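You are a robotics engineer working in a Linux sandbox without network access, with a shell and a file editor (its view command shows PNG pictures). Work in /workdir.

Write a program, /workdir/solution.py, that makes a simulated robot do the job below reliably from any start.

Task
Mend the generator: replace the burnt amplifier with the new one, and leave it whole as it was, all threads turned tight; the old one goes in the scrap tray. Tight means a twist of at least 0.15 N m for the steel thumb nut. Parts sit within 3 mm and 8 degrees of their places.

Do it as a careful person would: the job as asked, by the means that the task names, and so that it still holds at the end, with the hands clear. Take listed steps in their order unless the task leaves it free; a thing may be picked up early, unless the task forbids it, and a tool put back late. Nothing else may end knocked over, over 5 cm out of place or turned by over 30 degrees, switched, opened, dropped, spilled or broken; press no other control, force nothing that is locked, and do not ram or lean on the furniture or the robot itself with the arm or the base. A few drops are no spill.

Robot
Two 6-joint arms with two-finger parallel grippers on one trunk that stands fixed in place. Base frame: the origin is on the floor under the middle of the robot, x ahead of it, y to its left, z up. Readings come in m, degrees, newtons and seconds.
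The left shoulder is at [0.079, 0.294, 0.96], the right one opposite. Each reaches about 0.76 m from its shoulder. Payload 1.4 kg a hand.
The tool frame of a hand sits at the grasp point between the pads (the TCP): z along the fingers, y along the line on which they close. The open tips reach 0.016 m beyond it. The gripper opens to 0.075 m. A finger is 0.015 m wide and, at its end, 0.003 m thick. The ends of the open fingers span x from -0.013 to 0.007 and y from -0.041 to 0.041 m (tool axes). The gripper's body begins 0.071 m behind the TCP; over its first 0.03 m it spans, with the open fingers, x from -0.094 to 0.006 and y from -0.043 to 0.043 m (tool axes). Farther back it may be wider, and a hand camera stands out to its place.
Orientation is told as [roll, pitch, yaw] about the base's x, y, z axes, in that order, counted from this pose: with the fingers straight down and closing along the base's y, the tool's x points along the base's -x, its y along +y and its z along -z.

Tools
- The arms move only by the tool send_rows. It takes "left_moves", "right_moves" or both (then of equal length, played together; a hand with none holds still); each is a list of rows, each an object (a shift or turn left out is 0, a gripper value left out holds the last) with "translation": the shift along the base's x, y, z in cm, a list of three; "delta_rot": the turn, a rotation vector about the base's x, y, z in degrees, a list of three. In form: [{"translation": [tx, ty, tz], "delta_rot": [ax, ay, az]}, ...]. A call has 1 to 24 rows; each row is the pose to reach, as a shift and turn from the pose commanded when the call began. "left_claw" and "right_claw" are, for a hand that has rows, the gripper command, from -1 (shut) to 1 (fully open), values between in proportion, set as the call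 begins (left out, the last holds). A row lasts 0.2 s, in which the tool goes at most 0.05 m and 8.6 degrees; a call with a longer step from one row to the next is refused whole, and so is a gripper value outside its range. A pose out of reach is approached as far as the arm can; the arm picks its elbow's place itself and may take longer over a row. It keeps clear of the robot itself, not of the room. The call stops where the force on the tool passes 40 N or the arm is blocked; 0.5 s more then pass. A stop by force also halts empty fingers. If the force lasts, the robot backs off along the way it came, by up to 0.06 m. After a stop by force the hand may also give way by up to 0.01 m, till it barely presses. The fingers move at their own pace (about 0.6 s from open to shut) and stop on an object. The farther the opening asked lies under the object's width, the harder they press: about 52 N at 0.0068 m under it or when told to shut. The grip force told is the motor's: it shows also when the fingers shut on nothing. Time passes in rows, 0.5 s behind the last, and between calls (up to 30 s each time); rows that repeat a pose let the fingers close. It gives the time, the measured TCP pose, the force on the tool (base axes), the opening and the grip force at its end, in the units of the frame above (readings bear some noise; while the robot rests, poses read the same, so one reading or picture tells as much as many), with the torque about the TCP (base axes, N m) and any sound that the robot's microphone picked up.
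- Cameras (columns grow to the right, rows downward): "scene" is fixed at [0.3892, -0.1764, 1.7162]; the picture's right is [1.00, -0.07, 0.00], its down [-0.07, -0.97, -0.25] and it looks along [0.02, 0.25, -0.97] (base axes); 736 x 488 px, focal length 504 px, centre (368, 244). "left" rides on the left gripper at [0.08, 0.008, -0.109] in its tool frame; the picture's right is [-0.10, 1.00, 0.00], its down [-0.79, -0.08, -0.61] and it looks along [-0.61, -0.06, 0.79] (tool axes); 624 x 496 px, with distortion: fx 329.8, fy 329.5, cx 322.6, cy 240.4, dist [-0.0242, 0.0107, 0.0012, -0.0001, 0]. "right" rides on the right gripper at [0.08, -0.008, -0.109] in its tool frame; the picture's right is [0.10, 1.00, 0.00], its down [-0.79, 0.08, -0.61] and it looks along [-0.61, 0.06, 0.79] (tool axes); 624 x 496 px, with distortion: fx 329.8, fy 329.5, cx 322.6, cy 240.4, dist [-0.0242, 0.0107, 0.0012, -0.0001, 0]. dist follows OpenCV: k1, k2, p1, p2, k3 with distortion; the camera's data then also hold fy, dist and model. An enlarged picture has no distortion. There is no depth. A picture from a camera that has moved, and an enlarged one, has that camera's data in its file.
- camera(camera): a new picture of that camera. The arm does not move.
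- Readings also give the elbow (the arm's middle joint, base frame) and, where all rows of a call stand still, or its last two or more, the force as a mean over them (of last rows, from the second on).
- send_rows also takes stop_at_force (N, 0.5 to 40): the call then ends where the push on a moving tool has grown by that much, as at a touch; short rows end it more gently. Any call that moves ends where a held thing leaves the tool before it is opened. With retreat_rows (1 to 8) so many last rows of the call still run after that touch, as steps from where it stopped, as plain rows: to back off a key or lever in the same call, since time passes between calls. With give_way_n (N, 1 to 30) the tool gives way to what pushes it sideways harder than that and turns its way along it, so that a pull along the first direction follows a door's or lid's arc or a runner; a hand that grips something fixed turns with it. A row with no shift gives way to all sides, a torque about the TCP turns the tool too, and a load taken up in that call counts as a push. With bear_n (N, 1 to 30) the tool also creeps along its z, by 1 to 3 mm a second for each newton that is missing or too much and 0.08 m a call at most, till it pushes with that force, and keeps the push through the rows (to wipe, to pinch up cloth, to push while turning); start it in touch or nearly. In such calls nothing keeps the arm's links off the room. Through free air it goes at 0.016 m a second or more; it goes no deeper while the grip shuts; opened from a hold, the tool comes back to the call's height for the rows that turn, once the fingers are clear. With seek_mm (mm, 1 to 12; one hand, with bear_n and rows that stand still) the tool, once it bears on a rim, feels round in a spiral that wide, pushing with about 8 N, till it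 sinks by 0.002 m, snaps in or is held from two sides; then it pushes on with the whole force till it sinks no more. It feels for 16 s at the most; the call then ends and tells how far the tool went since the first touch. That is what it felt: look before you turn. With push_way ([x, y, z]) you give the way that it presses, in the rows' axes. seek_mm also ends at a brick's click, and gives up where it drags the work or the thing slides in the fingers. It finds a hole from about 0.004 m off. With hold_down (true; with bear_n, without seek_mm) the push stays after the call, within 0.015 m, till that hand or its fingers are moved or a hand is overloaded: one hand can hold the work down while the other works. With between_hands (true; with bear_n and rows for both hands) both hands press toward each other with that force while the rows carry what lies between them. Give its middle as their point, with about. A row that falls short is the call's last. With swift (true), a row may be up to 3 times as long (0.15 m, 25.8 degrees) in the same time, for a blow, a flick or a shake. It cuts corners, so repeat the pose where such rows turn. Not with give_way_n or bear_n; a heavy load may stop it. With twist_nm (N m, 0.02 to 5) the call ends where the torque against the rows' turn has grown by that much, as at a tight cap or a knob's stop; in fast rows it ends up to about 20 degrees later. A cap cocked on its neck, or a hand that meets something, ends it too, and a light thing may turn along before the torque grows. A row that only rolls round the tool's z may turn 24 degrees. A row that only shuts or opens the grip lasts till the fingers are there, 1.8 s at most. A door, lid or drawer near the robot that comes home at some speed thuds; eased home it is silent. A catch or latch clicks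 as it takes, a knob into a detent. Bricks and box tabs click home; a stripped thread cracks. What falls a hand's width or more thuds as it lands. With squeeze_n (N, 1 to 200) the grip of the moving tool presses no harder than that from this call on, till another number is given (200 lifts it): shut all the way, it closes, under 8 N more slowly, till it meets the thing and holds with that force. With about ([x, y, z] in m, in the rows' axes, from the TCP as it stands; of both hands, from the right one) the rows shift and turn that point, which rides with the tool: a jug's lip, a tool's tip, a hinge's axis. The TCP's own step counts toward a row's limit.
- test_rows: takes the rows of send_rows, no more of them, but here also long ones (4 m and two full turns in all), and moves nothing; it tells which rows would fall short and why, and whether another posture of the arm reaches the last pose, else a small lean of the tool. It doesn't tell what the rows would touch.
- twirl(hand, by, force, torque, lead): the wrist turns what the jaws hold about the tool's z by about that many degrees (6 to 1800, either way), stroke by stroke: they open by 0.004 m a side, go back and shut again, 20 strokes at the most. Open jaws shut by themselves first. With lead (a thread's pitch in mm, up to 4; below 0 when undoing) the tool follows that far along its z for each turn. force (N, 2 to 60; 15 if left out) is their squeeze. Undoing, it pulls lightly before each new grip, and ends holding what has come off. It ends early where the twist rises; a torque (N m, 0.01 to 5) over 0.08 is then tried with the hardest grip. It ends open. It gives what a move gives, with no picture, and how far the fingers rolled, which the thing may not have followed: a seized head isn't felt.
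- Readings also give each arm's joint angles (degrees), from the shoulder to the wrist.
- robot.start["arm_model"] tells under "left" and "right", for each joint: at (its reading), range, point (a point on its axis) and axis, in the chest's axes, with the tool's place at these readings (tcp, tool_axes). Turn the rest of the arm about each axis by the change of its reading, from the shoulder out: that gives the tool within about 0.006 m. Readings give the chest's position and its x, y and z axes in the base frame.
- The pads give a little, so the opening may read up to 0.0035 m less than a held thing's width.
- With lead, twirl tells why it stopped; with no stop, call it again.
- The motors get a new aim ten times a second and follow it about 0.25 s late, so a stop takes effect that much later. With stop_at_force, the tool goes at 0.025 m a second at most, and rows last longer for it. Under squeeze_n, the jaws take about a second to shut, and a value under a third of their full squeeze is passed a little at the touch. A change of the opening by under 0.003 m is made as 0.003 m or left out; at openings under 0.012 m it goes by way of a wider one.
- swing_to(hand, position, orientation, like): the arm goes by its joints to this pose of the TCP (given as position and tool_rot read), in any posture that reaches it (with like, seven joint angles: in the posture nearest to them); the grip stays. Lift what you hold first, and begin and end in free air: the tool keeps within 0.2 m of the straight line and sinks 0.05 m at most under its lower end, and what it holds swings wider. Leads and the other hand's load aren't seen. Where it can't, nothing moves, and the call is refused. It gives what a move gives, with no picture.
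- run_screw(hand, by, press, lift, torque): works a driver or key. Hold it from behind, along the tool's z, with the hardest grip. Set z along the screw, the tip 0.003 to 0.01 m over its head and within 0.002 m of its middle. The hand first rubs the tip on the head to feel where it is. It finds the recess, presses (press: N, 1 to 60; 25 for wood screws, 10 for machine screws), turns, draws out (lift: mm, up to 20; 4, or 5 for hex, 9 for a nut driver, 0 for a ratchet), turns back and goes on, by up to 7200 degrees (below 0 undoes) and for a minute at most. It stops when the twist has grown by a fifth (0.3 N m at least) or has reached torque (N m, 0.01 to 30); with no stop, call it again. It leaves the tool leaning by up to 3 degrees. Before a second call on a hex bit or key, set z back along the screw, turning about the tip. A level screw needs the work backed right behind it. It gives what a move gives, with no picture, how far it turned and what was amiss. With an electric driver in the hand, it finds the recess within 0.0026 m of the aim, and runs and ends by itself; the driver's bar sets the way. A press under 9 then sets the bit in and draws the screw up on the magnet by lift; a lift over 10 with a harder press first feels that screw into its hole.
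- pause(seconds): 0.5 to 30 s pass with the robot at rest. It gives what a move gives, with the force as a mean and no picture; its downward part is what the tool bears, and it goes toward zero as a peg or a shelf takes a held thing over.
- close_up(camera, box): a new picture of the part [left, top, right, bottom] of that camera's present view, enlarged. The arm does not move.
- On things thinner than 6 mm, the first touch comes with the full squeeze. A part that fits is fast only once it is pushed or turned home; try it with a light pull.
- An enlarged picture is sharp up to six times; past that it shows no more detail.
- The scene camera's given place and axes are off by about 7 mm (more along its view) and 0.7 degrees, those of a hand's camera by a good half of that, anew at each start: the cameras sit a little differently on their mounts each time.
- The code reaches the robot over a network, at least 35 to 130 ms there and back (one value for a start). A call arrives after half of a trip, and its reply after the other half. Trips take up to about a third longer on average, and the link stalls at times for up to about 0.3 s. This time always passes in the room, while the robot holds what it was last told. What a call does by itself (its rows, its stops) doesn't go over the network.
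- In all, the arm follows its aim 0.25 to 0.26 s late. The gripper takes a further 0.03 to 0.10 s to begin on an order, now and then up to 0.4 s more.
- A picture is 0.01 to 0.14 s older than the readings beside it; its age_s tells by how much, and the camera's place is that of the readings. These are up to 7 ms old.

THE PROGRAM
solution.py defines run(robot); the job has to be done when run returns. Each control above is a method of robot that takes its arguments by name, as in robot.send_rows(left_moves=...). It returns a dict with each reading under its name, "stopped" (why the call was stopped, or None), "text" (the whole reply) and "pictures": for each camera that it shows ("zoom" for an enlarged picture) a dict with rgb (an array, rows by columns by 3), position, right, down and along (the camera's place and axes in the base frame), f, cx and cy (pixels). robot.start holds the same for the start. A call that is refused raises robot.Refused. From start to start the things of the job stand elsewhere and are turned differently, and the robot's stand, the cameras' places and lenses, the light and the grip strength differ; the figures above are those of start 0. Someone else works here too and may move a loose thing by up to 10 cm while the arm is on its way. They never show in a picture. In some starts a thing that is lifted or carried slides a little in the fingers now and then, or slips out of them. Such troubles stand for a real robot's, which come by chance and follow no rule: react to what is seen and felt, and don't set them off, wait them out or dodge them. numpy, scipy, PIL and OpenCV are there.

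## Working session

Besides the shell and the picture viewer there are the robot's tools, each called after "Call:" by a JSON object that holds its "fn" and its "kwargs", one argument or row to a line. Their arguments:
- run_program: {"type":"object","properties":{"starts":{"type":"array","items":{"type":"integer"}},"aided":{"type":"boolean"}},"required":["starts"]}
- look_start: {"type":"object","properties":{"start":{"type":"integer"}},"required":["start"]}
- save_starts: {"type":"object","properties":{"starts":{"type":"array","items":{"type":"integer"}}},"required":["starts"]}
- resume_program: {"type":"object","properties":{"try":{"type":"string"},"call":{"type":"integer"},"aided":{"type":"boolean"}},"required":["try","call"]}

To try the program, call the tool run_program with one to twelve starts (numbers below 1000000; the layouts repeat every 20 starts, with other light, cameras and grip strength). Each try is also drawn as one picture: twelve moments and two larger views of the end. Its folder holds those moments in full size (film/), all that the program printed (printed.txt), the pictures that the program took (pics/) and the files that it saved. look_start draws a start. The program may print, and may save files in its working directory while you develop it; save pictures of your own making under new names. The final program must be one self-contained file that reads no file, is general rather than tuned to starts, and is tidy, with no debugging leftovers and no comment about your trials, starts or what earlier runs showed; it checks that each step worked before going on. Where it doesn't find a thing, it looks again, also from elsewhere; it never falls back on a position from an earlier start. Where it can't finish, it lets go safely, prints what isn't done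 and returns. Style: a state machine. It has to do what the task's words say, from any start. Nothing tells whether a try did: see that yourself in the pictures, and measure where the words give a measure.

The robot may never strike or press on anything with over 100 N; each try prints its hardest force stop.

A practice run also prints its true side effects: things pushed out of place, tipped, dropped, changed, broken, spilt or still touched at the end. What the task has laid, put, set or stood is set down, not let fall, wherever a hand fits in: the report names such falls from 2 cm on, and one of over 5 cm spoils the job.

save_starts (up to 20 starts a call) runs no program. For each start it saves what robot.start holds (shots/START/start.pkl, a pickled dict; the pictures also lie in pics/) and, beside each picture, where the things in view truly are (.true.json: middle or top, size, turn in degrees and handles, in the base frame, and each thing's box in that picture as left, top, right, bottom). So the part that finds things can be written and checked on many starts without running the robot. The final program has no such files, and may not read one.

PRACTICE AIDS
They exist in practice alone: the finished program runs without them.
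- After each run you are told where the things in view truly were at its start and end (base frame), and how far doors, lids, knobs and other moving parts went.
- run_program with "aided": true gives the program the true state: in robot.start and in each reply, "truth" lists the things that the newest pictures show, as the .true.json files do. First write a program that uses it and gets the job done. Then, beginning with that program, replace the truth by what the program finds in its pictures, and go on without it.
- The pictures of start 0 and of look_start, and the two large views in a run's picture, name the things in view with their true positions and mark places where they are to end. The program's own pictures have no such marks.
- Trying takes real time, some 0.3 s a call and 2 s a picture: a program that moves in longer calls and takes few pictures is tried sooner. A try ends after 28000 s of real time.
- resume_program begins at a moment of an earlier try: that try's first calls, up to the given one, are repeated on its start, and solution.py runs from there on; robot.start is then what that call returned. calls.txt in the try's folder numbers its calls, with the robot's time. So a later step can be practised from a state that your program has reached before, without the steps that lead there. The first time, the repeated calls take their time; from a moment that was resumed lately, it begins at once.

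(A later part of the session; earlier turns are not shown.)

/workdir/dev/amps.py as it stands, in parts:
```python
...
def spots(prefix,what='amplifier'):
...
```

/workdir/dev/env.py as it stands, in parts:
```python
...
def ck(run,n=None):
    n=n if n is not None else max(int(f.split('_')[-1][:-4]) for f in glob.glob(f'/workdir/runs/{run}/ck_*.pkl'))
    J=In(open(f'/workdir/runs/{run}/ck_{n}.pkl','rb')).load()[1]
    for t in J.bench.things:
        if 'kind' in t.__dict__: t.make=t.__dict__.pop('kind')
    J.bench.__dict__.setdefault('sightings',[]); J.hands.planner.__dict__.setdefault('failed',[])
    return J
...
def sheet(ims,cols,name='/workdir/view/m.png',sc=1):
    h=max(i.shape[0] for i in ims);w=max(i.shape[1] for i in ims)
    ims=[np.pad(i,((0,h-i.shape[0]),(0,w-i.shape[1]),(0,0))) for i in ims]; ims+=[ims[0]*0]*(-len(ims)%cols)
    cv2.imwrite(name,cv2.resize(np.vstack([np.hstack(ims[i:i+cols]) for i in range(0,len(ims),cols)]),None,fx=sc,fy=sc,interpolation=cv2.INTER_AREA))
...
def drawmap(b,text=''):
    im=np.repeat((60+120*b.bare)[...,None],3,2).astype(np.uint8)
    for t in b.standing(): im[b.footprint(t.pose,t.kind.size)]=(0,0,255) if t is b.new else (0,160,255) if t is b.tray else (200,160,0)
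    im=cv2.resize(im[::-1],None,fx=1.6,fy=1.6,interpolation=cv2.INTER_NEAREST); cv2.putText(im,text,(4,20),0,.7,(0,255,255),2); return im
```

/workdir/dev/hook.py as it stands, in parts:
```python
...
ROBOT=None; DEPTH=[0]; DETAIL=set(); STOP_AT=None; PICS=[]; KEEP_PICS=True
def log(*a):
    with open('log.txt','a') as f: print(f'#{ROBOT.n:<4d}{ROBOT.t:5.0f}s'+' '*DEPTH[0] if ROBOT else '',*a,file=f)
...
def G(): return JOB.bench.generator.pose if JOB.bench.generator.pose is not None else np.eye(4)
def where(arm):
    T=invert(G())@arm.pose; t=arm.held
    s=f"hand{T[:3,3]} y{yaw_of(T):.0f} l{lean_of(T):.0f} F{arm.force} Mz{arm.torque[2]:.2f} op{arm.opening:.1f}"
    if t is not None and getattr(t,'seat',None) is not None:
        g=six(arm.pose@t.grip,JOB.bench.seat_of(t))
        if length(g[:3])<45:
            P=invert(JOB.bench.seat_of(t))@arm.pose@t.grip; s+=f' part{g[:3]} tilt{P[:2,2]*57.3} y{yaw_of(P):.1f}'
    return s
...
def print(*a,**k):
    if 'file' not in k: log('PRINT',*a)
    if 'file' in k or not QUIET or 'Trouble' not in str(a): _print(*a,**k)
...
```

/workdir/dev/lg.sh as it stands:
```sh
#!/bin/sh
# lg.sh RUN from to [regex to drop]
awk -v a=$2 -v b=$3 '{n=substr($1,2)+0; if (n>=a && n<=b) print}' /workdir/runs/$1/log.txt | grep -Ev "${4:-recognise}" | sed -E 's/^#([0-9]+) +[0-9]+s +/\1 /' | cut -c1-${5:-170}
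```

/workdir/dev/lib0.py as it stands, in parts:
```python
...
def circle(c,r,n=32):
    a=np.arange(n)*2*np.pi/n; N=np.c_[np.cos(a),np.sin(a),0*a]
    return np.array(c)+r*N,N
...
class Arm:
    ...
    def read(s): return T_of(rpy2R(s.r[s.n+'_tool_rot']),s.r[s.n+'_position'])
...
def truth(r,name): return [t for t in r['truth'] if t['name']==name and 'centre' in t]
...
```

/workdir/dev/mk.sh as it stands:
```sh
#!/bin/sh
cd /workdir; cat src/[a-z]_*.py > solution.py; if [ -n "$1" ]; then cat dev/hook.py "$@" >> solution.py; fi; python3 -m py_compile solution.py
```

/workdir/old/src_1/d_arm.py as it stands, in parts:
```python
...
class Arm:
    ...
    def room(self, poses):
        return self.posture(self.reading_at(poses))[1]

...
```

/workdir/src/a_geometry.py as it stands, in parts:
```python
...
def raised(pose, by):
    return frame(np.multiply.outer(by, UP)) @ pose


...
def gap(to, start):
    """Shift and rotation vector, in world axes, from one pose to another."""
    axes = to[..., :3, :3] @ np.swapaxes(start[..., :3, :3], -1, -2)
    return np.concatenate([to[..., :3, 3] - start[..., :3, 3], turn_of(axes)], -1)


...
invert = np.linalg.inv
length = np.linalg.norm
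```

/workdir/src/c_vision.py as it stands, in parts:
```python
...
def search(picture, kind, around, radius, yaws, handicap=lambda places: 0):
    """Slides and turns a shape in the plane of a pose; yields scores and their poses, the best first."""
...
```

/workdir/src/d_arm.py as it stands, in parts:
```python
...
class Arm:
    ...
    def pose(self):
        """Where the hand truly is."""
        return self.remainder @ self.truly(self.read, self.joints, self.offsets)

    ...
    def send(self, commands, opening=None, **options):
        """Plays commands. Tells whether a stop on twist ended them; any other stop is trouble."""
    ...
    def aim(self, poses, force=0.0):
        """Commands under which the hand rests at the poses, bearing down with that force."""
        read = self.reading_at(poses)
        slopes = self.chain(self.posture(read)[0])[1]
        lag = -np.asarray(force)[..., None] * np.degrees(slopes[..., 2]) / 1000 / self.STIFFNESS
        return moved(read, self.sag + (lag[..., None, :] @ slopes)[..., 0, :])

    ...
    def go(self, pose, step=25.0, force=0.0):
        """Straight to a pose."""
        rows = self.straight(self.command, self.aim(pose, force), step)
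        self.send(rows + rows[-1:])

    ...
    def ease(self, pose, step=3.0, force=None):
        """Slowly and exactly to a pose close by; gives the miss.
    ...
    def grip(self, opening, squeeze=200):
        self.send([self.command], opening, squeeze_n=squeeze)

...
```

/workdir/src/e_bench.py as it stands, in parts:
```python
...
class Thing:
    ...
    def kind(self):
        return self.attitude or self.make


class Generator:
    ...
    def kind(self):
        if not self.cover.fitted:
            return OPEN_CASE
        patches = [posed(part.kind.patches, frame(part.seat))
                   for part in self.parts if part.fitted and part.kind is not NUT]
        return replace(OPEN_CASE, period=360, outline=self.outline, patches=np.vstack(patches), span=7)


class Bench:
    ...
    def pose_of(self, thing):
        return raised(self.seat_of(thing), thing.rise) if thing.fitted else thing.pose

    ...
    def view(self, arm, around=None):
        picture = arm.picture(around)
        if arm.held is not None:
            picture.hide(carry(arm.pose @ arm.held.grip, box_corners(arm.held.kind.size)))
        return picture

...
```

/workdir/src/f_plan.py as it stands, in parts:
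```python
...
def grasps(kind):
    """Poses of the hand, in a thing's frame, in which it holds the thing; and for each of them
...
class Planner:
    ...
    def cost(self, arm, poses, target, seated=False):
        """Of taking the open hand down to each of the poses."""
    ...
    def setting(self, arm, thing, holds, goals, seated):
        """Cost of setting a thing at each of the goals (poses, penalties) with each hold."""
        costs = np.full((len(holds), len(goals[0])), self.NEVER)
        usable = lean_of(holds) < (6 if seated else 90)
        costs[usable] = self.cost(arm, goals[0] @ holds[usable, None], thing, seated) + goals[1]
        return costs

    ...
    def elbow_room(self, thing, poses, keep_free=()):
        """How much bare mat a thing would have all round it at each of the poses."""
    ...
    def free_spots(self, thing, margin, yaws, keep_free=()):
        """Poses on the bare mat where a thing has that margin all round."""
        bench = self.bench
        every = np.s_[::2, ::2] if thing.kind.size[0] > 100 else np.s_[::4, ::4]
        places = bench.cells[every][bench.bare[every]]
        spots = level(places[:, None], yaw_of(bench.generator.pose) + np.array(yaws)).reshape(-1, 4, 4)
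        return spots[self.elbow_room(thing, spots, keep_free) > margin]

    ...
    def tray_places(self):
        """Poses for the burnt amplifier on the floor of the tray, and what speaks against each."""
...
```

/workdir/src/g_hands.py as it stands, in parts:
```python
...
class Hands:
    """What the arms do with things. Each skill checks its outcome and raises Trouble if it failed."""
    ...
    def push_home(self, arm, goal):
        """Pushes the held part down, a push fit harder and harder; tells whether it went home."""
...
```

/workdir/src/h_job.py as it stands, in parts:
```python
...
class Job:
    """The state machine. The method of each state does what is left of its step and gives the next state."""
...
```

```bash
cd /workdir && cat > dev/x1.py <<'E'
Job.ATTEMPTS=2
RESUME='038_start90/ck_55.pkl'
STOP_AT='UNDO_NUTS'
def pull_out(self,arm):
    start=arm.pose; thing=arm.held
    for rep in range(3):
        for f in (3,5,6,7,8,9,10,12,14):
            if 'pop' in arm.heard: break
            arm.go(start,2,-f)
            log(f,where(arm).split(' part')[0],arm.heard)
        if 'pop' not in arm.heard:
            log('STUCK; jerk')
            for f in (14,17,20,24):
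                arm.ease(start,4,0)
                c=arm.aim(start,-f); arm.send([c,c],swift=True)
                self.bench.view(arm); c=ROBOT.truth.get('generator cover')
                log('jerk',f,where(arm).split(' part')[0],arm.heard,c and (c[0]['centre'],c[0]['tilt']))
                if 'pop' in arm.heard: break
        arm.heard.clear()
        if rep<2: self.push_home(arm,start); arm.heard.clear()
    arm.ease(raised(start, thing.kind.entry + 10), 3, -1)
    thing.fitted=False
Hands.pull_out=pull_out
E
dev/mk.sh dev/x1.py
```

```text
(no output)
```

Call:
{"fn": "resume_program", "kwargs": {
  "try": "038_start90",
  "call": 55,
  "aided": true
}}

```text
start 90: the program ran to its end; ended at 268 s after 74 calls; force stops 0; side effects: tg case was pushed out of place; tg knob1 is still touched; picture: runs/042_start90/film.png
truly, at the start (base frame, m): generator cover middle [0.407, 0.018, 0.79], turned -45.0 degrees; amplifier middle [0.537, 0.067, 0.756], turned 171.0 degrees; steel thumb nut middle [0.385, 0.078, 0.792], turned -45.0 degrees; steel thumb nut middle [0.467, -0.004, 0.792], turned -45.0 degrees; ribbed knob middle [0.366, 0.019, 0.794], turned -45.0 degrees; ribbed knob middle [0.408, -0.023, 0.794], turned -45.0 degrees; scrap tray top [0.615, -0.134, 0.75], turned 135.0 degrees; generator case middle [0.407, 0.018, 0.771], turned -45.0 degrees; repair work board middle [0.421, 0.032, 0.747], turned -45.0 degrees; scrap tray middle [0.615, -0.134, 0.758], turned -45.0 degrees; generator leaflet middle [0.677, 0.208, 0.873], turned -45.0 degrees; folded club t-shirt middle [0.232, 0.496, 0.771], turned -44.0 degrees
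truly, at the end (base frame, m): generator cover middle [0.424, 0.182, 0.79], turned 51.0 degrees; amplifier middle [0.571, 0.095, 0.756], turned 167.0 degrees; steel thumb nut middle [0.366, 0.154, 0.792], turned 51.0 degrees; steel thumb nut middle [0.439, 0.245, 0.792], turned 51.0 degrees; ribbed knob middle [0.427, 0.141, 0.794], turned -42.0 degrees; ribbed knob middle [0.465, 0.188, 0.794], turned 51.0 degrees; scrap tray top [0.615, -0.134, 0.75], turned 135.0 degrees; generator case middle [0.424, 0.182, 0.771], turned 51.0 degrees; repair work board middle [0.421, 0.032, 0.747], turned -45.0 degrees; generator leaflet middle [0.677, 0.208, 0.873], turned -45.0 degrees; scrap tray middle [0.615, -0.134, 0.758], turned -45.0 degrees; folded club t-shirt middle [0.232, 0.496, 0.771], turned -44.0 degrees; folded club t-shirt middle [0.235, 0.506, 0.75], turned -46.0 degrees
Trouble in 'pull off the knobs': something is in the way of the pitch knob.
Trouble in 'pull off the knobs': something is in the way of the pitch knob.
Not done: pull off the knobs; undo the nuts; lift off the cover; lay the burnt amplifier in the scrap tray; plug in the new amplifier; put the cover on; turn the nuts on tight; push the knobs on; put the generator back in its place.
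```

```bash
cd /workdir && dev/lg.sh 042_start90 0 999 'regard|taking'
```

```text
55 ===== PULL_KNOBS
55 take pitch knob
57 sight l surprise [ 1.  -2.5  0.5  0.1 -0.  -0.2] 
60 shut_on: hand[-30.2 -28.5  59. ] y30 l0 F[-0.9  0.3  0.3] Mz0.01 op20.6 part[ 0.5 -0.  -0. ] tilt[ 0.3 -0.2] y-0.3
61 3 hand[-30.3 -29.1  59.5] y30 l0 F[-1.6  1.2 -3.9] Mz-0.02 op20.6 set()
62 !! heard: pop
62 5 hand[-29.9 -29.5  63. ] y30 l1 F[ 0.   1.3 -1.3] Mz-0.01 op20.6 {'pop'}
63 !! heard: snap
64 push_home: True [ 0.1 -0.8 -0.4]
65 3 hand[-29.8 -28.8  59.6] y30 l0 F[ 2.7 -2.3 -1. ] Mz0.00 op20.6 set()
66 5 hand[-30.1 -30.   60. ] y30 l1 F[ 0.7 -0.4 -2.7] Mz0.03 op20.6 set()
67 6 hand[-30.5 -30.2  60.2] y30 l1 F[-0.8  0.1 -5.6] Mz0.00 op20.6 set()
68 7 hand[-30.2 -29.4  60.3] y30 l1 F[ 0.2 -0.2 -6.5] Mz0.03 op20.6 set()
69 8 hand[-30.5 -29.6  60.4] y30 l1 F[-2.4  1.8 -6.2] Mz0.00 op20.6 set()
70 9 hand[-30.3 -29.2  60.6] y30 l1 F[-1.3 -0.5 -7.8] Mz0.05 op20.6 set()
71 10 hand[-29.9 -29.2  61. ] y30 l1 F[ 0.1 -0.9 -7.7] Mz-0.01 op20.6 set()
72 12 hand[-29.9 -29.9  61.3] y30 l0 F[ 1.3 -0.7 -9.1] Mz0.01 op20.6 set()
73 14 hand[-29.7 -30.   61.7] y30 l0 F[-0.9  0.7 -9.7] Mz0.01 op20.6 set()
73 STUCK; jerk
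76 jerk 14 hand[-28.7 -31.7  61.7] y30 l0 F[ -2.1   1.1 -10.4] Mz0.01 op20.6 set() ([0.378, 0.044, 0.791], 1)
79 jerk 17 hand[-26.9 -32.   63.9] y30 l1 F[ -0.2  -1.2 -11.7] Mz0.01 op20.6 set() ([0.378, 0.043, 0.792], 1)
82 jerk 20 hand[-21.5 -34.3  69.8] y30 l1 F[  0.9   0.4 -11.9] Mz0.03 op20.6 set() ([0.379, 0.039, 0.796], 4)
85 jerk 24 hand[-20.7 -34.4  71.7] y30 l2 F[  0.7  -0.2 -14.1] Mz0.03 op20.6 set() ([0.38, 0.039, 0.796], 5)
90 push_home: False [ 4.9 -7.3 -0.6]
91 3 hand[-25.6 -34.7  59.7] y30 l1 F[ 3.9 -4.4 -0.9] Mz0.00 op20.6 set()
92 5 hand[-26.1 -34.7  59.9] y30 l1 F[ 0.5 -2.8 -3.2] Mz-0.03 op20.6 set()
93 6 hand[-25.9 -34.7  60.1] y30 l1 F[ 2.3 -3.  -2.4] Mz-0.03 op20.6 set()
94 7 hand[-26.3 -34.7  60.2] y30 l1 F[ 0.1 -1.3 -4.7] Mz0.06 op20.6 set()
95 8 hand[-26.1 -34.7  60.4] y30 l1 F[-0.2 -2.8 -4.8] Mz0.02 op20.6 set()
96 9 hand[-26.3 -34.6  60.7] y30 l1 F[-0.5 -0.4 -5.4] Mz-0.01 op20.6 set()
97 10 hand[-25.8 -34.8  60.9] y30 l1 F[ 0.2 -1.8 -5.8] Mz0.05 op20.6 set()
98 12 hand[-26.3 -34.6  61.5] y30 l1 F[-0.2 -1.1 -7.9] Mz0.03 op20.6 set()
99 14 hand[-26.3 -34.9  61.9] y30 l1 F[-1.8  1.7 -9.6] Mz0.01 op20.6 set()
99 STUCK; jerk
102 jerk 14 hand[-26.7 -33.5  63.3] y30 l1 F[ -2.6   0.5 -10.7] Mz0.03 op20.6 set() ([0.377, 0.041, 0.792], 1)
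105 jerk 17 hand[-24.5 -35.2  66.1] y30 l1 F[  1.3  -0.6 -11.8] Mz-0.05 op20.6 set() ([0.377, 0.041, 0.793], 2)
108 jerk 20 hand[-25.5 -34.1  64.9] y30 l2 F[  0.3  -0.4 -12.9] Mz0.02 op20.6 set() ([0.377, 0.041, 0.792], 2)
111 jerk 24 hand[-20.7 -34.1  73.4] y30 l2 F[  0.1   0.3 -12.9] Mz0.01 op20.6 set() ([0.38, 0.039, 0.798], 6)
112 lay L G[-1 92  0]y-0l0
115 PRINT Trouble in 'pull off the knobs': something is in the way of the pitch knob.
115 ===== PULL_KNOBS
115 lay L G[112  70   0]y90l0
118 PRINT Trouble in 'pull off the knobs': something is in the way of the pitch knob.
118 lay L G[124  14   0]y-120l0
122 lay L G[113 -66   0]y-120l0
125 lay L G[-58 102   0]y-0l0
129 PRINT Not done: pull off the knobs; undo the nuts; lift off the cover; lay the burnt amplifier in the scrap tray; plug in the new amplifier; put the cover on; turn th
129 ===== END
```

```bash
cd /workdir && dev/lg.sh 038_start92 100 200 'regard|taking' 200; echo; dev/lg.sh 038_start97 60 260 'regard|taking' 150 | head -70
```

```text
103 ===== unscrew right nut
103 unscrew right nut
109 shut_on: hand[58.1 27.8 58.3] y-103 l0 F[-1.8  1.4 -0.2] Mz-0.01 op23.6 part[0.1 0.  0.1] tilt[0.1 0.2] y-103.3
143 stroke: 232 False rise4.4 hand[59.3 26.2 63.2] y128 l1 F[ 6.3 -3.3 -2.5] Mz-0.04 op23.6
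145 sight l surprise [1.  3.  0.3 0.1 0.  1.1] 
146 ease: miss[-0.7 -0.5 -5.3] sag[ 1.7 -0.4 -0.5  0.1  0.2  0. ] F[-5.9  4.7 -0.4]
150 stroke: 232 False rise4.9 hand[67.3 28.9 68.5] y129 l1 F[ 2.2 -1.1  0. ] Mz-0.04 op24.0
155 PRINT Trouble in 'undo the nuts': the fingers missed the right nut.
155 ===== UNDO_NUTS
155 unscrew right nut
159 ease: miss[0.6 0.4 5.2] sag[ 1.4  0.1 -0.6  0.1  0.1  0.1] F[-0.2  0.4  0.2]
160 ease: miss[ 1.3 -0.6  4.5] sag[ 2.1 -0.2  1.3 -0.  -0.1  0.1] F[-0.7  0.5 -0.6]
164 PRINT Trouble in 'undo the nuts': the fingers missed the right nut.
164 ===== UNDO_NUTS
164 unscrew right nut
171 PRINT Trouble in 'undo the nuts': the fingers missed the right nut.
171 ===== UNDO_NUTS
171 unscrew right nut
178 PRINT Trouble in 'undo the nuts': the fingers missed the right nut.
180 PRINT Not done: undo the nuts; lift off the cover; lay the burnt amplifier in the scrap tray; plug in the new amplifier; put the cover on; turn the nuts on tight; push the knobs on; put the genera
180 ===== END

91 stroke: 218 False rise4.0 hand[-57.7  27.6  63.5] y139 l1 F[ 1.4  0.3 -1.5] Mz-0.03 op23.8
95 stroke: 218 False rise4.4 hand[-57.8  28.3  65.9] y139 l0 F[ 2.4 -0.5 -0.3] Mz-0.05 op23.8
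99 stroke: 218 False rise4.8 hand[-58.   28.2  66.3] y139 l1 F[ 1.3  0.8 -0.2] Mz-0.04 op24.1
103 !! stopped in row 3 (left hand): the torque grew by the amount asked; the commanded pose is now the measured one
103 stroke: 218 True rise4.9 hand[-56.5  26.1  64.5] y-66 l0 F[-0.4 -1.9  1.7] Mz0.00 op23.8
108 !! stopped in row 3 (left hand): the torque grew by the amount asked; the commanded pose is now the measured one
108 stroke: 218 True rise4.9 hand[-57.1  26.2  63.8] y-71 l0 F[ 0.  -1.6  0.5] Mz0.01 op23.8
116 !! stopped in row 2 (left hand): the torque grew by the amount asked; the commanded pose is now the measured one
116 stroke: 218 True rise4.9 hand[-57.3  27.1  64.3] y-75 l0 F[ 0.5 -1.5  1.6] Mz0.07 op23.8
121 !! stopped in row 3 (left hand): the torque grew by the amount asked; the commanded pose is now the measured one
121 stroke: 218 True rise4.9 hand[-57.6  27.   65. ] y-61 l0 F[ 1.4 -2.3  0.9] Mz0.02 op23.8
126 stroke: 218 False rise5.0 hand[-57.4  27.8  66.6] y140 l1 F[ 1.3 -0.3 -1.7] Mz-0.02 op23.8
131 !! stopped in row 2 (left hand): the torque grew by the amount asked; the commanded pose is now the measured one
131 stroke: 218 True rise5.0 hand[-57.7  27.6  64.2] y-74 l0 F[ 1.  -1.7  1.3] Mz0.04 op23.8
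136 stroke: 218 False rise5.0 hand[-57.8  27.7  66.2] y138 l1 F[ 1.8  0.9 -1. ] Mz-0.04 op23.8
141 !! stopped in row 2 (left hand): the torque grew by the amount asked; the commanded pose is now the measured one
141 stroke: 218 True rise5.0 hand[-56.8  24.8  64.2] y-73 l1 F[ 0.5 -3.2  1.8] Mz0.09 op23.8
146 stroke: 218 False rise5.0 hand[-57.1  27.4  67.3] y138 l2 F[ 1.1  0.5 -1.2] Mz-0.04 op23.8
151 stroke: 218 False rise5.0 hand[-57.3  28.   66.8] y139 l2 F[ 1.2 -0.1  0.2] Mz-0.03 op23.5
156 !! stopped in row 2 (left hand): the torque grew by the amount asked; the commanded pose is now the measured one
156 stroke: 218 True rise5.0 hand[-57.3  28.1  64.4] y-75 l0 F[ 0.6 -2.6  1.5] Mz0.08 op23.8
161 stroke: 218 False rise5.0 hand[-57.6  28.1  66.8] y138 l1 F[ 0.6 -0.2 -0.4] Mz0.00 op23.8
166 stroke: 218 False rise5.0 hand[-57.6  28.3  65.9] y139 l1 F[ 1.5  0.7 -1. ] Mz0.01 op23.8
170 PRINT Trouble in 'undo the nuts': the left nut does not come off.
170 ===== UNDO_NUTS
171 free left nut fallen False fitted True G[-58  28   0]y-79l0
171 ===== unscrew left nut
171 unscrew left nut
176 shut_on: hand[-58.2  27.7  63.9] y-80 l0 F[-1.3  1.3  0.2] Mz-0.02 op23.8 part[-0.2 -0.7  5.2] tilt[ 0.2 -0. ] y-80.4
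177 stroke: 220 False rise5.0 hand[-56.8  27.1  67.2] y139 l1 F[ 0.9 -0.3  0.3] Mz-0.04 op23.8
182 !! stopped in row 2 (left hand): the torque grew by the amount asked; the commanded pose is now the measured one
182 stroke: 220 True rise5.0 hand[-57.6  27.3  64.5] y-77 l0 F[ 0.4 -1.1  2.2] Mz0.04 op23.8
187 !! stopped in row 3 (left hand): the torque grew by the amount asked; the commanded pose is now the measured one
187 stroke: 220 True rise5.0 hand[-57.2  26.8  65.1] y-67 l0 F[ 0.7 -1.5  1.8] Mz0.05 op23.8
192 stroke: 220 False rise5.0 hand[-57.7  27.7  66.7] y138 l1 F[ 1.4  0.  -0.8] Mz-0.07 op23.8
197 stroke: 220 False rise5.0 hand[-57.7  27.7  67.2] y138 l1 F[ 1.3 -0.1 -1.4] Mz-0.01 op23.8
202 !! stopped in row 2 (left hand): the torque grew by the amount asked; the commanded pose is now the measured one
202 stroke: 220 True rise5.0 hand[-57.4  27.4  64. ] y-78 l0 F[ 0.2 -1.9  1.5] Mz0.04 op23.8
207 stroke: 220 False rise5.0 hand[-57.3  27.5  66.3] y139 l1 F[ 0.7  0.2 -1.4] Mz-0.05 op23.8
212 !! stopped in row 3 (left hand): the torque grew by the amount asked; the commanded pose is now the measured one
212 stroke: 220 True rise5.0 hand[-57.3  27.6  65.2] y-56 l0 F[ 0.3 -0.6  2.2] Mz0.04 op23.8
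217 stroke: 220 False rise5.0 hand[-57.7  28.1  67.3] y139 l1 F[-0.2  0.6  0.4] Mz-0.03 op24.1
223 !! stopped in row 3 (left hand): the torque grew by the amount asked; the commanded pose is now the measured one
223 stroke: 220 True rise5.0 hand[-56.6  25.6  65.1] y-67 l1 F[ 0.5 -2.4  1.2] Mz-0.02 op23.8
228 stroke: 220 False rise5.0 hand[-57.6  27.8  67.5] y139 l1 F[ 1.4  1.1 -0.7] Mz-0.03 op23.8
233 !! stopped in row 2 (left hand): the torque grew by the amount asked; the commanded pose is now the measured one
233 stroke: 220 True rise5.0 hand[-57.7  27.5  64.1] y-77 l0 F[ 1.7 -2.4  0.9] Mz0.08 op23.8
238 stroke: 220 False rise5.0 hand[-57.2  27.8  66.9] y140 l1 F[ 1.   0.7 -1. ] Mz-0.07 op23.8
243 !! stopped in row 3 (left hand): the torque grew by the amount asked; the commanded pose is now the measured one
243 stroke: 220 True rise5.0 hand[-57.8  27.6  64. ] y-71 l0 F[ 1.1 -2.3  2.6] Mz0.08 op23.8
248 stroke: 220 False rise5.0 hand[-50.7  29.6  69. ] y139 l2 F[2.3 0.6 0.3] Mz0.00 op23.8
249 pull_out L
251 lay L G[38 98  0]y30l0
256 ===== unscrew right nut
256 unscrew right nut
```

```bash
cd /workdir && ls runs/038_start92/pics | grep png | awk -F_ '$1>=140 && $1<=175' | tr '\n' ' '; sed -n 138,156p runs/038_start92/calls.txt | tr '\n' ';'; cat dev/env.py | grep -A14 "def sheet"
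```

```text
142_left.png 147_left.png 152_left.png 157_left.png 161_left.png 166_left.png 171_left.png 175_left.png 138 329.3 s send_rows;139 332.3 s send_rows;140 338.0 s send_rows;141 338.1 s camera;142 339.8 s send_rows;143 343.6 s send_rows;144 349.2 s send_rows;145 349.4 s camera;146 353.2 s send_rows;147 356.1 s send_rows;148 359.0 s send_rows;149 360.8 s send_rows;150 364.3 s send_rows;151 369.9 s send_rows;152 370.1 s camera;153 372.9 s send_rows;154 375.4 s send_rows;155 376.4 s send_rows;156 379.9 s send_rows;def sheet(ims,cols,name='/workdir/view/m.png',sc=1):
    h=max(i.shape[0] for i in ims);w=max(i.shape[1] for i in ims)
    ims=[np.pad(i,((0,h-i.shape[0]),(0,w-i.shape[1]),(0,0))) for i in ims]; ims+=[ims[0]*0]*(-len(ims)%cols)
    cv2.imwrite(name,cv2.resize(np.vstack([np.hstack(ims[i:i+cols]) for i in range(0,len(ims),cols)]),None,fx=sc,fy=sc,interpolation=cv2.INTER_AREA))
def rectified(p,ref,z,half=30,s=8):
    g=(np.arange(int(2*half*s))+.5)/s-half
    P=np.stack(np.broadcast_arrays(g[None,:],-g[:,None],float(z)),-1)
    im=np.clip((p.colours(p.pixels(carry(ref,P)))[...,::-1]/255)**.6*255,0,255).astype(np.uint8).copy()
    for k in range(-int(half//5)*5,int(half)+1,5):
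        q=int((k+half)*s); im[q-1:q,::6]=(0,255,255); im[::6,q-1:q]=(0,255,255)
    return im
def drawmap(b,text=''):
    im=np.repeat((60+120*b.bare)[...,None],3,2).astype(np.uint8)
    for t in b.standing(): im[b.footprint(t.pose,t.kind.size)]=(0,0,255) if t is b.new else (0,160,255) if t is b.tray else (200,160,0)
    im=cv2.resize(im[::-1],None,fx=1.6,fy=1.6,interpolation=cv2.INTER_NEAREST); cv2.putText(im,text,(4,20),0,.7,(0,255,255),2); return im
```

```bash
cd /workdir && python3 - <<'E'
import cv2,numpy as np
ims=[cv2.imread(f'runs/038_start92/pics/{n}_left.png')[120:440,120:520] for n in (147,152,157,161,166,171)]
cv2.imwrite('view/m.png',np.vstack([np.hstack(ims[:3]),np.hstack(ims[3:])]))
E
```

```text
(no output)
```

View /workdir/view/m.png

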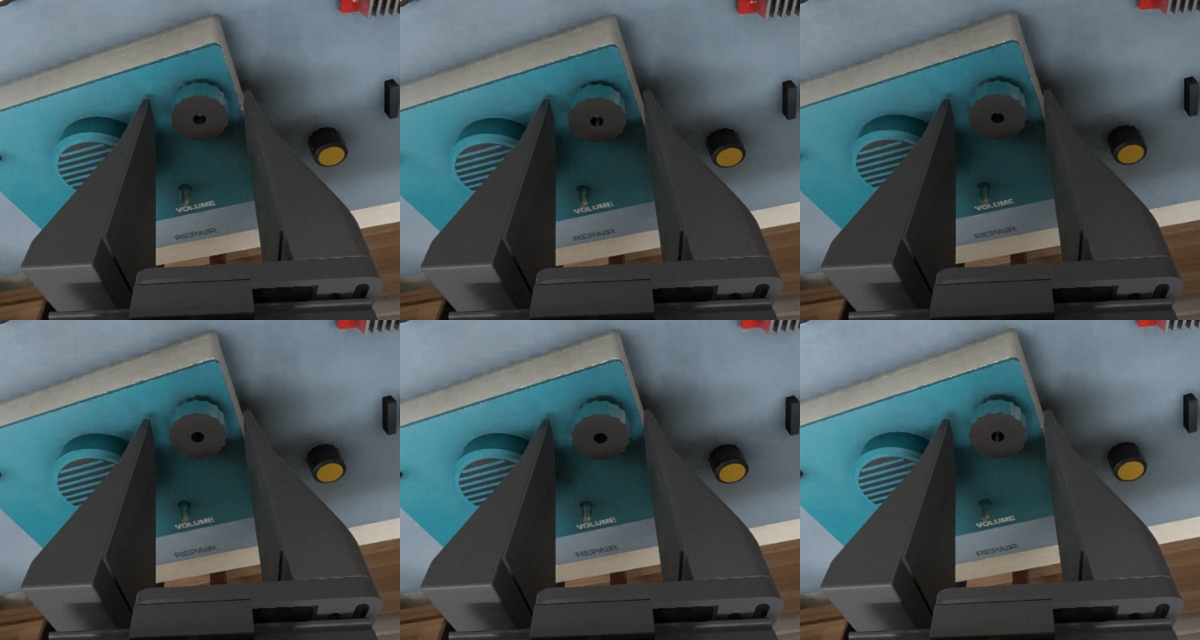

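```bash
cd /workdir && cat > dev/pics.py <<'E'
import sys,glob,cv2,numpy as np
run=sys.argv[1]; want=list(map(int,sys.argv[2:]))
calls=[int(l.split()[0]) for l in open(f'/workdir/runs/{run}/calls.txt') if l.split()[-1] in('camera','close_up')]
files=[f for f in sorted(glob.glob(f'/workdir/runs/{run}/pics/*.png'),key=lambda f:int(f.split('/')[-1].split('_')[0])) if not f.split('/')[-1].startswith('000')]
print(len(calls),len(files)); m=dict(zip(calls,files)); ims=[]
for w in want:
    c=min(calls,key=lambda c:abs(c-w)); im=cv2.resize(cv2.imread(m[c]),(520,413)); cv2.putText(im,str(c),(4,22),0,.8,(0,255,255),2); ims.append(im)
ims+=[ims[0]*0]*(-len(ims)%3)
cv2.imwrite('/workdir/view/m.png',np.vstack([np.hstack(ims[i:i+3]) for i in range(0,len(ims),3)]))
E
python3 dev/pics.py 038_start92 141 145 152
```

```text
52 52
```

View /workdir/view/m.png

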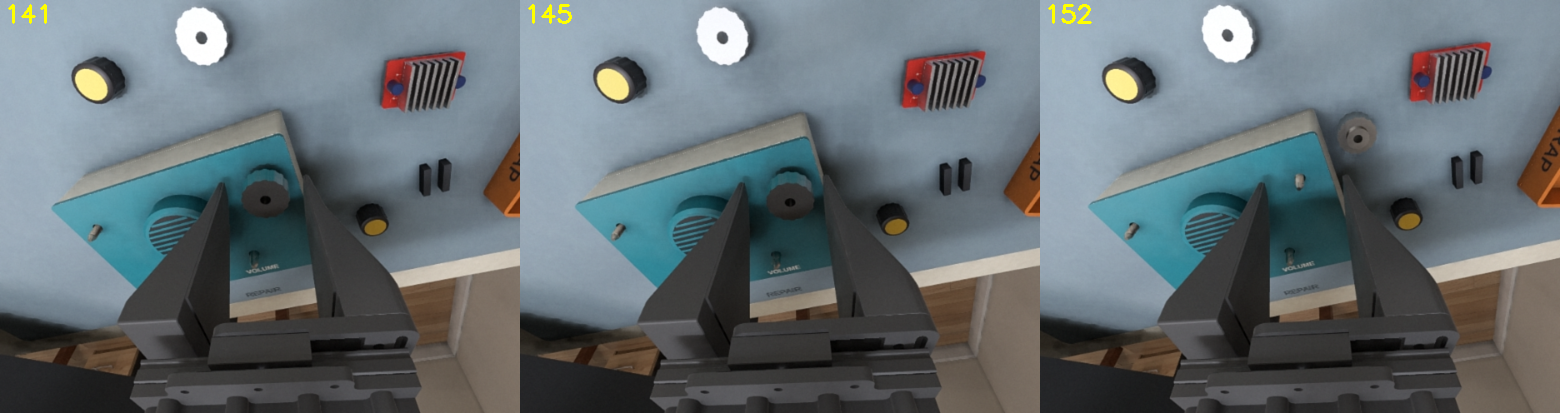

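```bash
cd /workdir && python3 - <<'E'
import glob,re,collections
c=collections.Counter(); z=[]
for f in sorted(glob.glob('runs/03[3-8]*/log.txt')):
    L=open(f).read().split('\n'); cur=None
    for l in L:
        if re.search(r's +unscrew ',l): cur=[]
        elif cur is not None and 'stroke:' in l: cur.append((re.search(r'rise([\d.]+)',l)[1],'True' in l))
        elif cur is not None and 'pull_out' in l:
            c[(cur[-1][0] if cur else None, len(cur))]+=1; cur=None
        elif 'Trouble' in l: cur=None
for k,v in sorted(c.items(),key=str): print(v,k,end='; ')
E
dev/lg.sh 038_start91 0 999 'regard|taking' 200 | grep -B6 -A6 "not reach"
```

```text
1 ('4.9', 1); 79 ('4.9', 2); 1 ('5.0', 10); 1 ('5.0', 15); 1 ('5.0', 16); 4 ('5.0', 2); 2 ('5.0', 3); 1 ('5.0', 4); 1 ('5.0', 9); 108 lay L G[ 61 102   0]y90l0
113 ===== unscrew right nut
113 unscrew right nut
119 shut_on: hand[57.8 27.4 60. ] y-91 l0 F[-4.5  2.2 -0.1] Mz0.04 op24.1 part[-0.2  0.1 -0.1] tilt[0.1 0.1] y-90.7
154 stroke: 232 False rise4.4 hand[59.2 27.5 63.4] y141 l1 F[ 5.3 -1.9 -3.3] Mz-0.08 op24.1
155 !! left hand out of reach, approached as far as the arm can: row 1 (row 1: the arm can't take that pose from this posture; short by 0.0 m and 3.0 degrees)
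155 PRINT Trouble in 'undo the nuts': the left arm does not reach that far.
155 ===== UNDO_NUTS
155 unscrew right nut
162 shut_on: hand[58.4 27.5 64. ] y-69 l2 F[-3.   1.6 -0.3] Mz-0.01 op23.8 part[ 0.9 -0.6  4.5] tilt[-1.6  0.4] y-69.1
163 stroke: 210 False rise4.9 hand[65.9 29.2 71. ] y140 l3 F[ 5.4 -2.7 -0.8] Mz0.01 op23.8
163 pull_out L
165 lay L G[  5 159   0]y-0l0
```

```bash
cd /workdir && cat /tmp/d4.py; sed -n 1,25p dev/env.py | cut -c1-220; for s in 98 93 100; do dev/lg.sh 038_start$s 0 999 'regard|stroke|sight|measure|heard|ease' 130 | awk '/SCRAP_AMP/{p=1} /FIT_AMP/{p=0} p' | head -32; echo; done
```

```text
exec(open('/workdir/dev/env.py').read())
ims=[]
for s in range(78,90):
    run=f'037_start{s}'; ns=sorted(int(f.split('_')[-1][:-4]) for f in glob.glob(f'/workdir/runs/{run}/ck_*.pkl'))
    for n in ns:
        J=ck(run,n)
        if J.state is State.PULL_KNOBS: break
    b=J.bench; P=J.hands.planner; G=b.generator.pose; out=[]; t0=time.time()
    for t in [*b.knobs,*b.nuts,b.cover]:
        arm,hold,_=P.taking(t,[b.nearest_arm(G)]); arm.remainder=np.eye(4); arm.read=arm.reading_at(b.pose_of(t)@hold); arm.joints=arm.posture(arm.read)[0]
        t.fitted=False; t.grip=invert(hold); t.pose=P.parking(arm,t,hold); t.grip=None; out.append(tuple((invert(G)@t.pose)[:2,3].round().astype(int).tolist()))
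    print(s,G[:2,3],out,f'{time.time()-t0:.0f}s'); ims.append(drawmap(b,str(s)))
sheet(ims,4,sc=.9)
import glob
for f in sorted(glob.glob('/workdir/src/[a-z]_*.py')): exec(compile(open(f).read(),f,'exec'))
import pickle,os,sys,time
np.set_printoptions(precision=1,suppress=True,linewidth=220)
def pic_of(d):
    p=Picture.__new__(Picture); p.__dict__.update(d); p.image=p.image.astype(np.float32); return p
def seen(run,n):
    tag,d,name,guess,found,G=pickle.load(open(glob.glob(f'/workdir/runs/{run}/seen/{n:04d}_*.pkl')[0],'rb')); return pic_of(d),eval(name or 'None'),guess,found,G
class In(pickle.Unpickler):
    def persistent_load(s,k): return None if k=='ROBOT' else eval(k)
def ck(run,n=None):
    n=n if n is not None else max(int(f.split('_')[-1][:-4]) for f in glob.glob(f'/workdir/runs/{run}/ck_*.pkl'))
    J=In(open(f'/workdir/runs/{run}/ck_{n}.pkl','rb')).load()[1]
    for t in J.bench.things:
        if 'kind' in t.__dict__: t.make=t.__dict__.pop('kind')
    J.bench.__dict__.setdefault('sightings',[]); J.hands.planner.__dict__.setdefault('failed',[])
    return J
def drawfit(p,outline,pose,sc=1,text=''):
    im=np.clip((p.image[...,::-1]/255)**.7*255,0,255).astype(np.uint8).copy(); im[p.hidden>0]//=2
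    im=cv2.resize(im,None,fx=sc,fy=sc)
    if outline is not None:
      e=outline(carry(invert(pose),p.pose[None,:3,3])[0]); g=max(1,.25*p.focal[0]/length(p.pose[:3,3]-pose[:3,3]))
      m,a,f=trace_edges(p,pose,e,2*g); px=p.pixels(carry(pose,e[:,:3])); r=((px-m)*a).sum(1)
      for u,ok,rr in zip(px,f,r):
        if abs(u).max()<3000: cv2.circle(im,tuple(np.round(((u+.5)*sc-.5)*16).astype(int)),24,(0,255,0) if ok and abs(rr)<g else (0,0,255),-1,cv2.LINE_AA,4)
169 ===== SCRAP_AMPLIFIER
170 inspect R scrap tray
173 take burnt amplifier .
173 taking: left yaw-0 lean0
174 taking: left yaw-0 lean0
181 shut_on: hand[ 1.  16.7 39. ] y-0 l0 F[1.  0.1 1.1] Mz-0.04 op23.1 part[0.1 0.6 0.6] tilt[-0.3  0.3] y-0.0
181 pull_out L
182 lay L G[-234  121    0]y30l0
187 take burnt amplifier .
187 taking: left yaw-0 lean0
187 inspect L burnt amplifier
190 taking: left yaw-0 lean0
196 shut_on: hand[-231.6  121.1   27.1] y30 l0 F[ 0.1  0.1 -0.6] Mz-0.02 op23.1
196 lay L G[-234  121    0]y30l0
201 take burnt amplifier .
201 taking: left yaw-0 lean0
201 inspect L burnt amplifier
204 taking: left yaw-0 lean0
209 shut_on: hand[-229.   122.7   27.5] y30 l0 F[-1.8 -0.3  0.7] Mz-0.01 op23.1
209 lay L G[-234  121    0]y30l0
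214 PRINT Trouble in 'lay the burnt amplifier in the scrap tray': the burnt amplifier cannot be held as needed.
214 ===== SCRAP_AMPLIFIER
215 inspect R scrap tray
224 take burnt amplifier .
224 taking: left yaw-0 lean0
225 inspect L burnt amplifier
228 taking: left yaw-0 lean0
233 shut_on: hand[-230.1  123.1   27.3] y30 l0 F[-1.4  0.2  0.1] Mz0.03 op23.1
233 lay L G[-234  121    0]y30l0
238 take burnt amplifier .
238 taking: left yaw-0 lean0
238 inspect L burnt amplifier

183 ===== SCRAP_AMPLIFIER
184 inspect R scrap tray
187 take burnt amplifier .
187 taking: left yaw-0 lean0
188 taking: left yaw-0 lean0
194 shut_on: hand[-0.2 16.2 38.8] y-0 l0 F[-2.7  0.8 -0.1] Mz0.02 op23.0 part[-0.8  0.1 -0.2] tilt[0.  0.2] y-0.3
194 pull_out L
195 lay L G[-141  -70    0]y0l0
198 PRINT Trouble in 'lay the burnt amplifier in the scrap tray': something is in the way of the burnt amplifier.
198 ===== SCRAP_AMPLIFIER
198 lay L G[-263   57    0]y60l0
203 free burnt amplifier fallen False fitted False G[-262   56    0]y60l0
204 inspect R scrap tray
213 take burnt amplifier .
213 taking: left yaw-0 lean0
214 inspect L burnt amplifier
217 taking: left yaw-0 lean0
222 shut_on: hand[-261.1   56.6   26.9] y60 l0 F[-1.1 -0.6  0.1] Mz0.00 op23.0
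222 lay L G[-263   57    0]y60l0
227 take burnt amplifier .
227 taking: left yaw-0 lean0
227 inspect L burnt amplifier
230 taking: left yaw-0 lean0
235 shut_on: hand[-261.7   58.1   27.1] y60 l0 F[ 0.2  0.2 -0.3] Mz-0.01 op23.0
235 lay L G[-263   57    0]y60l0
240 take burnt amplifier .
240 taking: left yaw-0 lean0
240 inspect L burnt amplifier
243 taking: left yaw-0 lean0
248 shut_on: hand[-261.9   57.6   26.6] y60 l0 F[-0.2  0.2 -1.3] Mz0.00 op23.0
248 lay L G[122  50   0]y-90l0
254 PRINT Trouble in 'lay the burnt amplifier in the scrap tray': the burnt amplifier cannot be held as needed.

179 ===== SCRAP_AMPLIFIER
180 inspect R scrap tray
183 take burnt amplifier .
183 taking: left yaw-0 lean0
184 taking: left yaw-0 lean0
191 shut_on: hand[ 0.  15.5 38.4] y-0 l0 F[-1.   1.6  0.9] Mz0.02 op23.0 part[ 0.1 -0.4  0.4] tilt[ 0.2 -0.3] y-0.3
191 pull_out L
192 lay L G[117 105   0]y-90l0
197 take burnt amplifier .
197 taking: left yaw-0 lean0
197 inspect L burnt amplifier
200 taking: left yaw-0 lean0
211 shut_on: hand[117.6 102.9  28.5] y-90 l0 F[ 3.  -1.1 -0.6] Mz0.02 op23.0
211 lay L G[117 105   0]y-90l0
216 take burnt amplifier .
216 taking: left yaw-0 lean0
216 inspect L burnt amplifier
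219 taking: left yaw-0 lean0
225 shut_on: hand[114.5 102.5  27.7] y-90 l0 F[ 0.7  0.  -0.3] Mz0.01 op23.0
225 lay L G[117 105   0]y-90l0
230 PRINT Trouble in 'lay the burnt amplifier in the scrap tray': the burnt amplifier cannot be held as needed.
230 ===== SCRAP_AMPLIFIER
232 inspect R scrap tray
241 take burnt amplifier .
241 taking: left yaw-0 lean0
242 inspect L burnt amplifier
245 taking: left yaw-0 lean0
248 PRINT Trouble in 'lay the burnt amplifier in the scrap tray': the burnt amplifier has been moved.
248 ===== SCRAP_AMPLIFIER
250 inspect R scrap tray
259 take burnt amplifier .
259 taking: right yaw180 lean35
```

```bash
cd /workdir && cat > /tmp/d5.py <<'E'
exec(open('/workdir/dev/env.py').read())
ims=[]
for run,n in (('038_start98',169),('038_start93',183),('038_start100',179)):
    J=ck(run,n); b=J.bench; P=J.hands.planner; G=b.generator.pose; t=b.burnt; L,R=b.arms
    holds=grasps(t.kind)[0]; goals=P.tray_places()
    onward={arm:P.setting(arm,t,holds,goals,False).min(1) for arm in b.arms}
    print(run,'G',G[:2,3],'tray',b.tray.pose[:2,3],(invert(G)@b.tray.pose)[:2,3])
    for a in b.arms: print(' ',a.side,onward[a].round()[:13], 'take seated',P.cost(a,b.pose_of(t)@holds,t,True).min())
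    t.fitted=False; t.grip=np.eye(4)
    im=drawmap(b,run[4:]); spots=P.free_spots(t,9,range(0,360,30)); room=P.elbow_room(t,spots)
    t0=time.time(); okL=P.cost(L,spots@holds[6],t)<1000; print(len(spots),time.time()-t0)
    for col,hs in (((255,0,255),np.flatnonzero(onward[R]<1000)),((0,255,0),[onward[R].argmin()])):
        ok=okL.copy(); ok[okL]=(P.cost(R,spots[okL][:,None]@holds[hs],t)<1000).any(1)
        for p in spots[ok][:,:2,3]:
            c=((p-b.MIDDLE[:2])/4+130); cv2.circle(im,(int(c[0]*1.6),int((260-c[1])*1.6)),2,col,-1)
        print('  feasible',ok.sum(),room[ok].max(initial=0))
    ims.append(im)
sheet(ims,3,sc=1.2)
E
python3 /tmp/d5.py
```

```text
038_start98 G [408.1  79.5] tray [646. -85.] [284.6  51.3]
  left [1000.   60.   61. 1000. 1000. 1000. 1000. 1000. 1000. 1000. 1000. 1000. 1000.] take seated 0.49616919684043664
  right [  38.   35.   36.   38.   47.   45. 1000. 1000. 1000. 1000. 1000. 1000. 1000.] take seated 1000.0
2060 0.30150890350341797
  feasible 131 28.0
  feasible 21 24.7876
038_start93 G [413.8 138.7] tray [644.  -26.2] [280.2  40.7]
  left [1000.   52.   61.   61. 1000. 1000. 1000. 1000. 1000. 1000. 1000. 1000. 1000.] take seated 0.8147915543653452
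  right [  63.   52.   62.   57. 1000. 1000. 1000. 1000. 1000. 1000. 1000. 1000. 1000.] take seated 1000.0
2344 0.38160276412963867
  feasible 143 46.350395
  feasible 50 31.1876
038_start100 G [363.3 114.7] tray [ 546.7 -103.3] [284.  -23.4]
  left [  42.   55.   48.   54. 1000. 1000. 1000. 1000. 1000. 1000. 1000. 1000. 1000.] take seated 0.6274914841848566
  right [32. 30. 23. 19. 21. 14. 21. 12. 13. 21. 21. 29. 77.] take seated 1000.0
1958 0.40590763092041016
  feasible 169 39.199997
  feasible 48 25.5752
```

View /workdir/view/m.png

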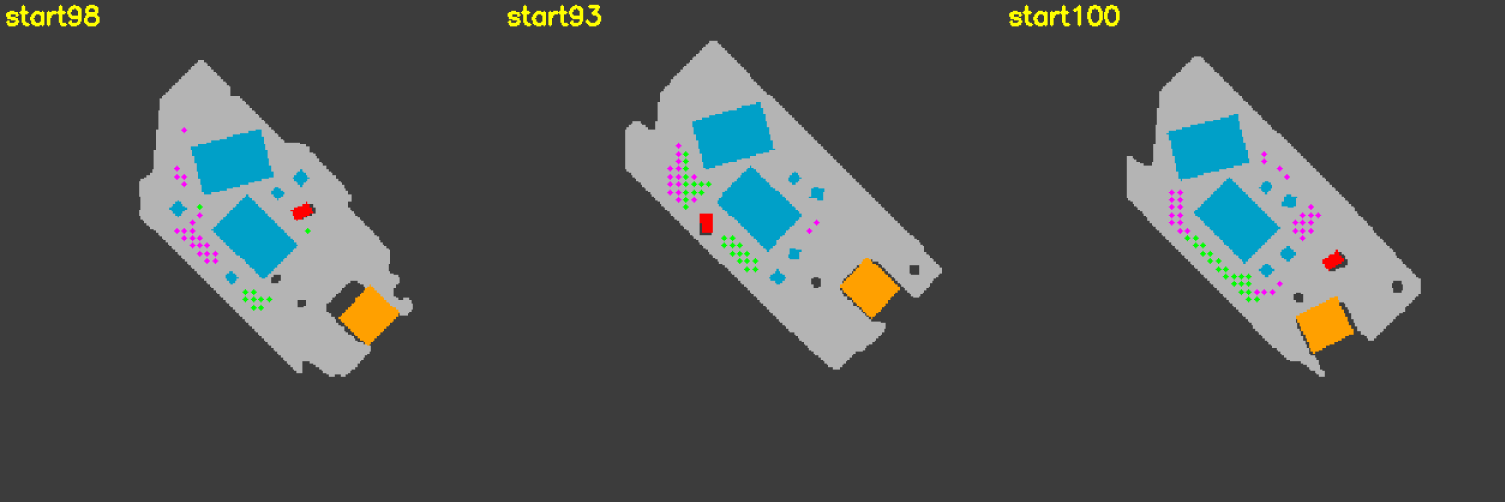

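```bash
cd /workdir && dev/lg.sh 038_start93 194 204 'xxx' 200; python3 dev/pics.py 038_start93 185 197 200; python3 - <<'E'
exec(open('/workdir/dev/env.py').read())
J=ck('038_start93',198); b=J.bench; a=b.arms[0]; G=b.generator.pose
print(a.pose[:3,3],(invert(G)@a.pose)[:3,3],a.joints,a.force,gap(a.command,a.read),a.sag,b.burnt.grip[:3,3], length(a.pose[:2,3]-a.foot))
E
```

```text
194 shut_on: hand[-0.2 16.2 38.8] y-0 l0 F[-2.7  0.8 -0.1] Mz0.02 op23.0 part[-0.8  0.1 -0.2] tilt[0.  0.2] y-0.3
194 pull_out L
195 !! heard: pop
195 lay L G[-141  -70    0]y0l0
197 regard: True m=0.95 s=1.00 grip[ 0.5 -0.1 26.3] tilt[-0.2 -0.2] moved[ 0.  -0.1 -0.1  0.3  0.   0.2]
198 PRINT Trouble in 'lay the burnt amplifier in the scrap tray': something is in the way of the burnt amplifier.
198 ===== SCRAP_AMPLIFIER
198 lay L G[-263   57    0]y60l0
200 regard: True m=0.90 s=1.00 grip[ 0.4 -0.1 26.4] tilt[-0.1 -0.1] moved[ 0.1 -0.  -0.1 -0.1 -0.1 -0. ]
203 free burnt amplifier fallen False fitted False G[-262   56    0]y60l0
204 inspect R scrap tray
206 206
[264.  191.5  39.2] [-144.7  -65.8   39.2] [ 30.6  19.2 131.6  28.4  90.  -13.8] [-0.1  1.5 11.4] [  1.2  -6.4 -12.8  -1.7  -0.5   0.2] [ 1.5 -0.8  1.8 -0.2 -0.2  0. ] [ 0.5 -0.1 26.3] 231.00758575106792
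```

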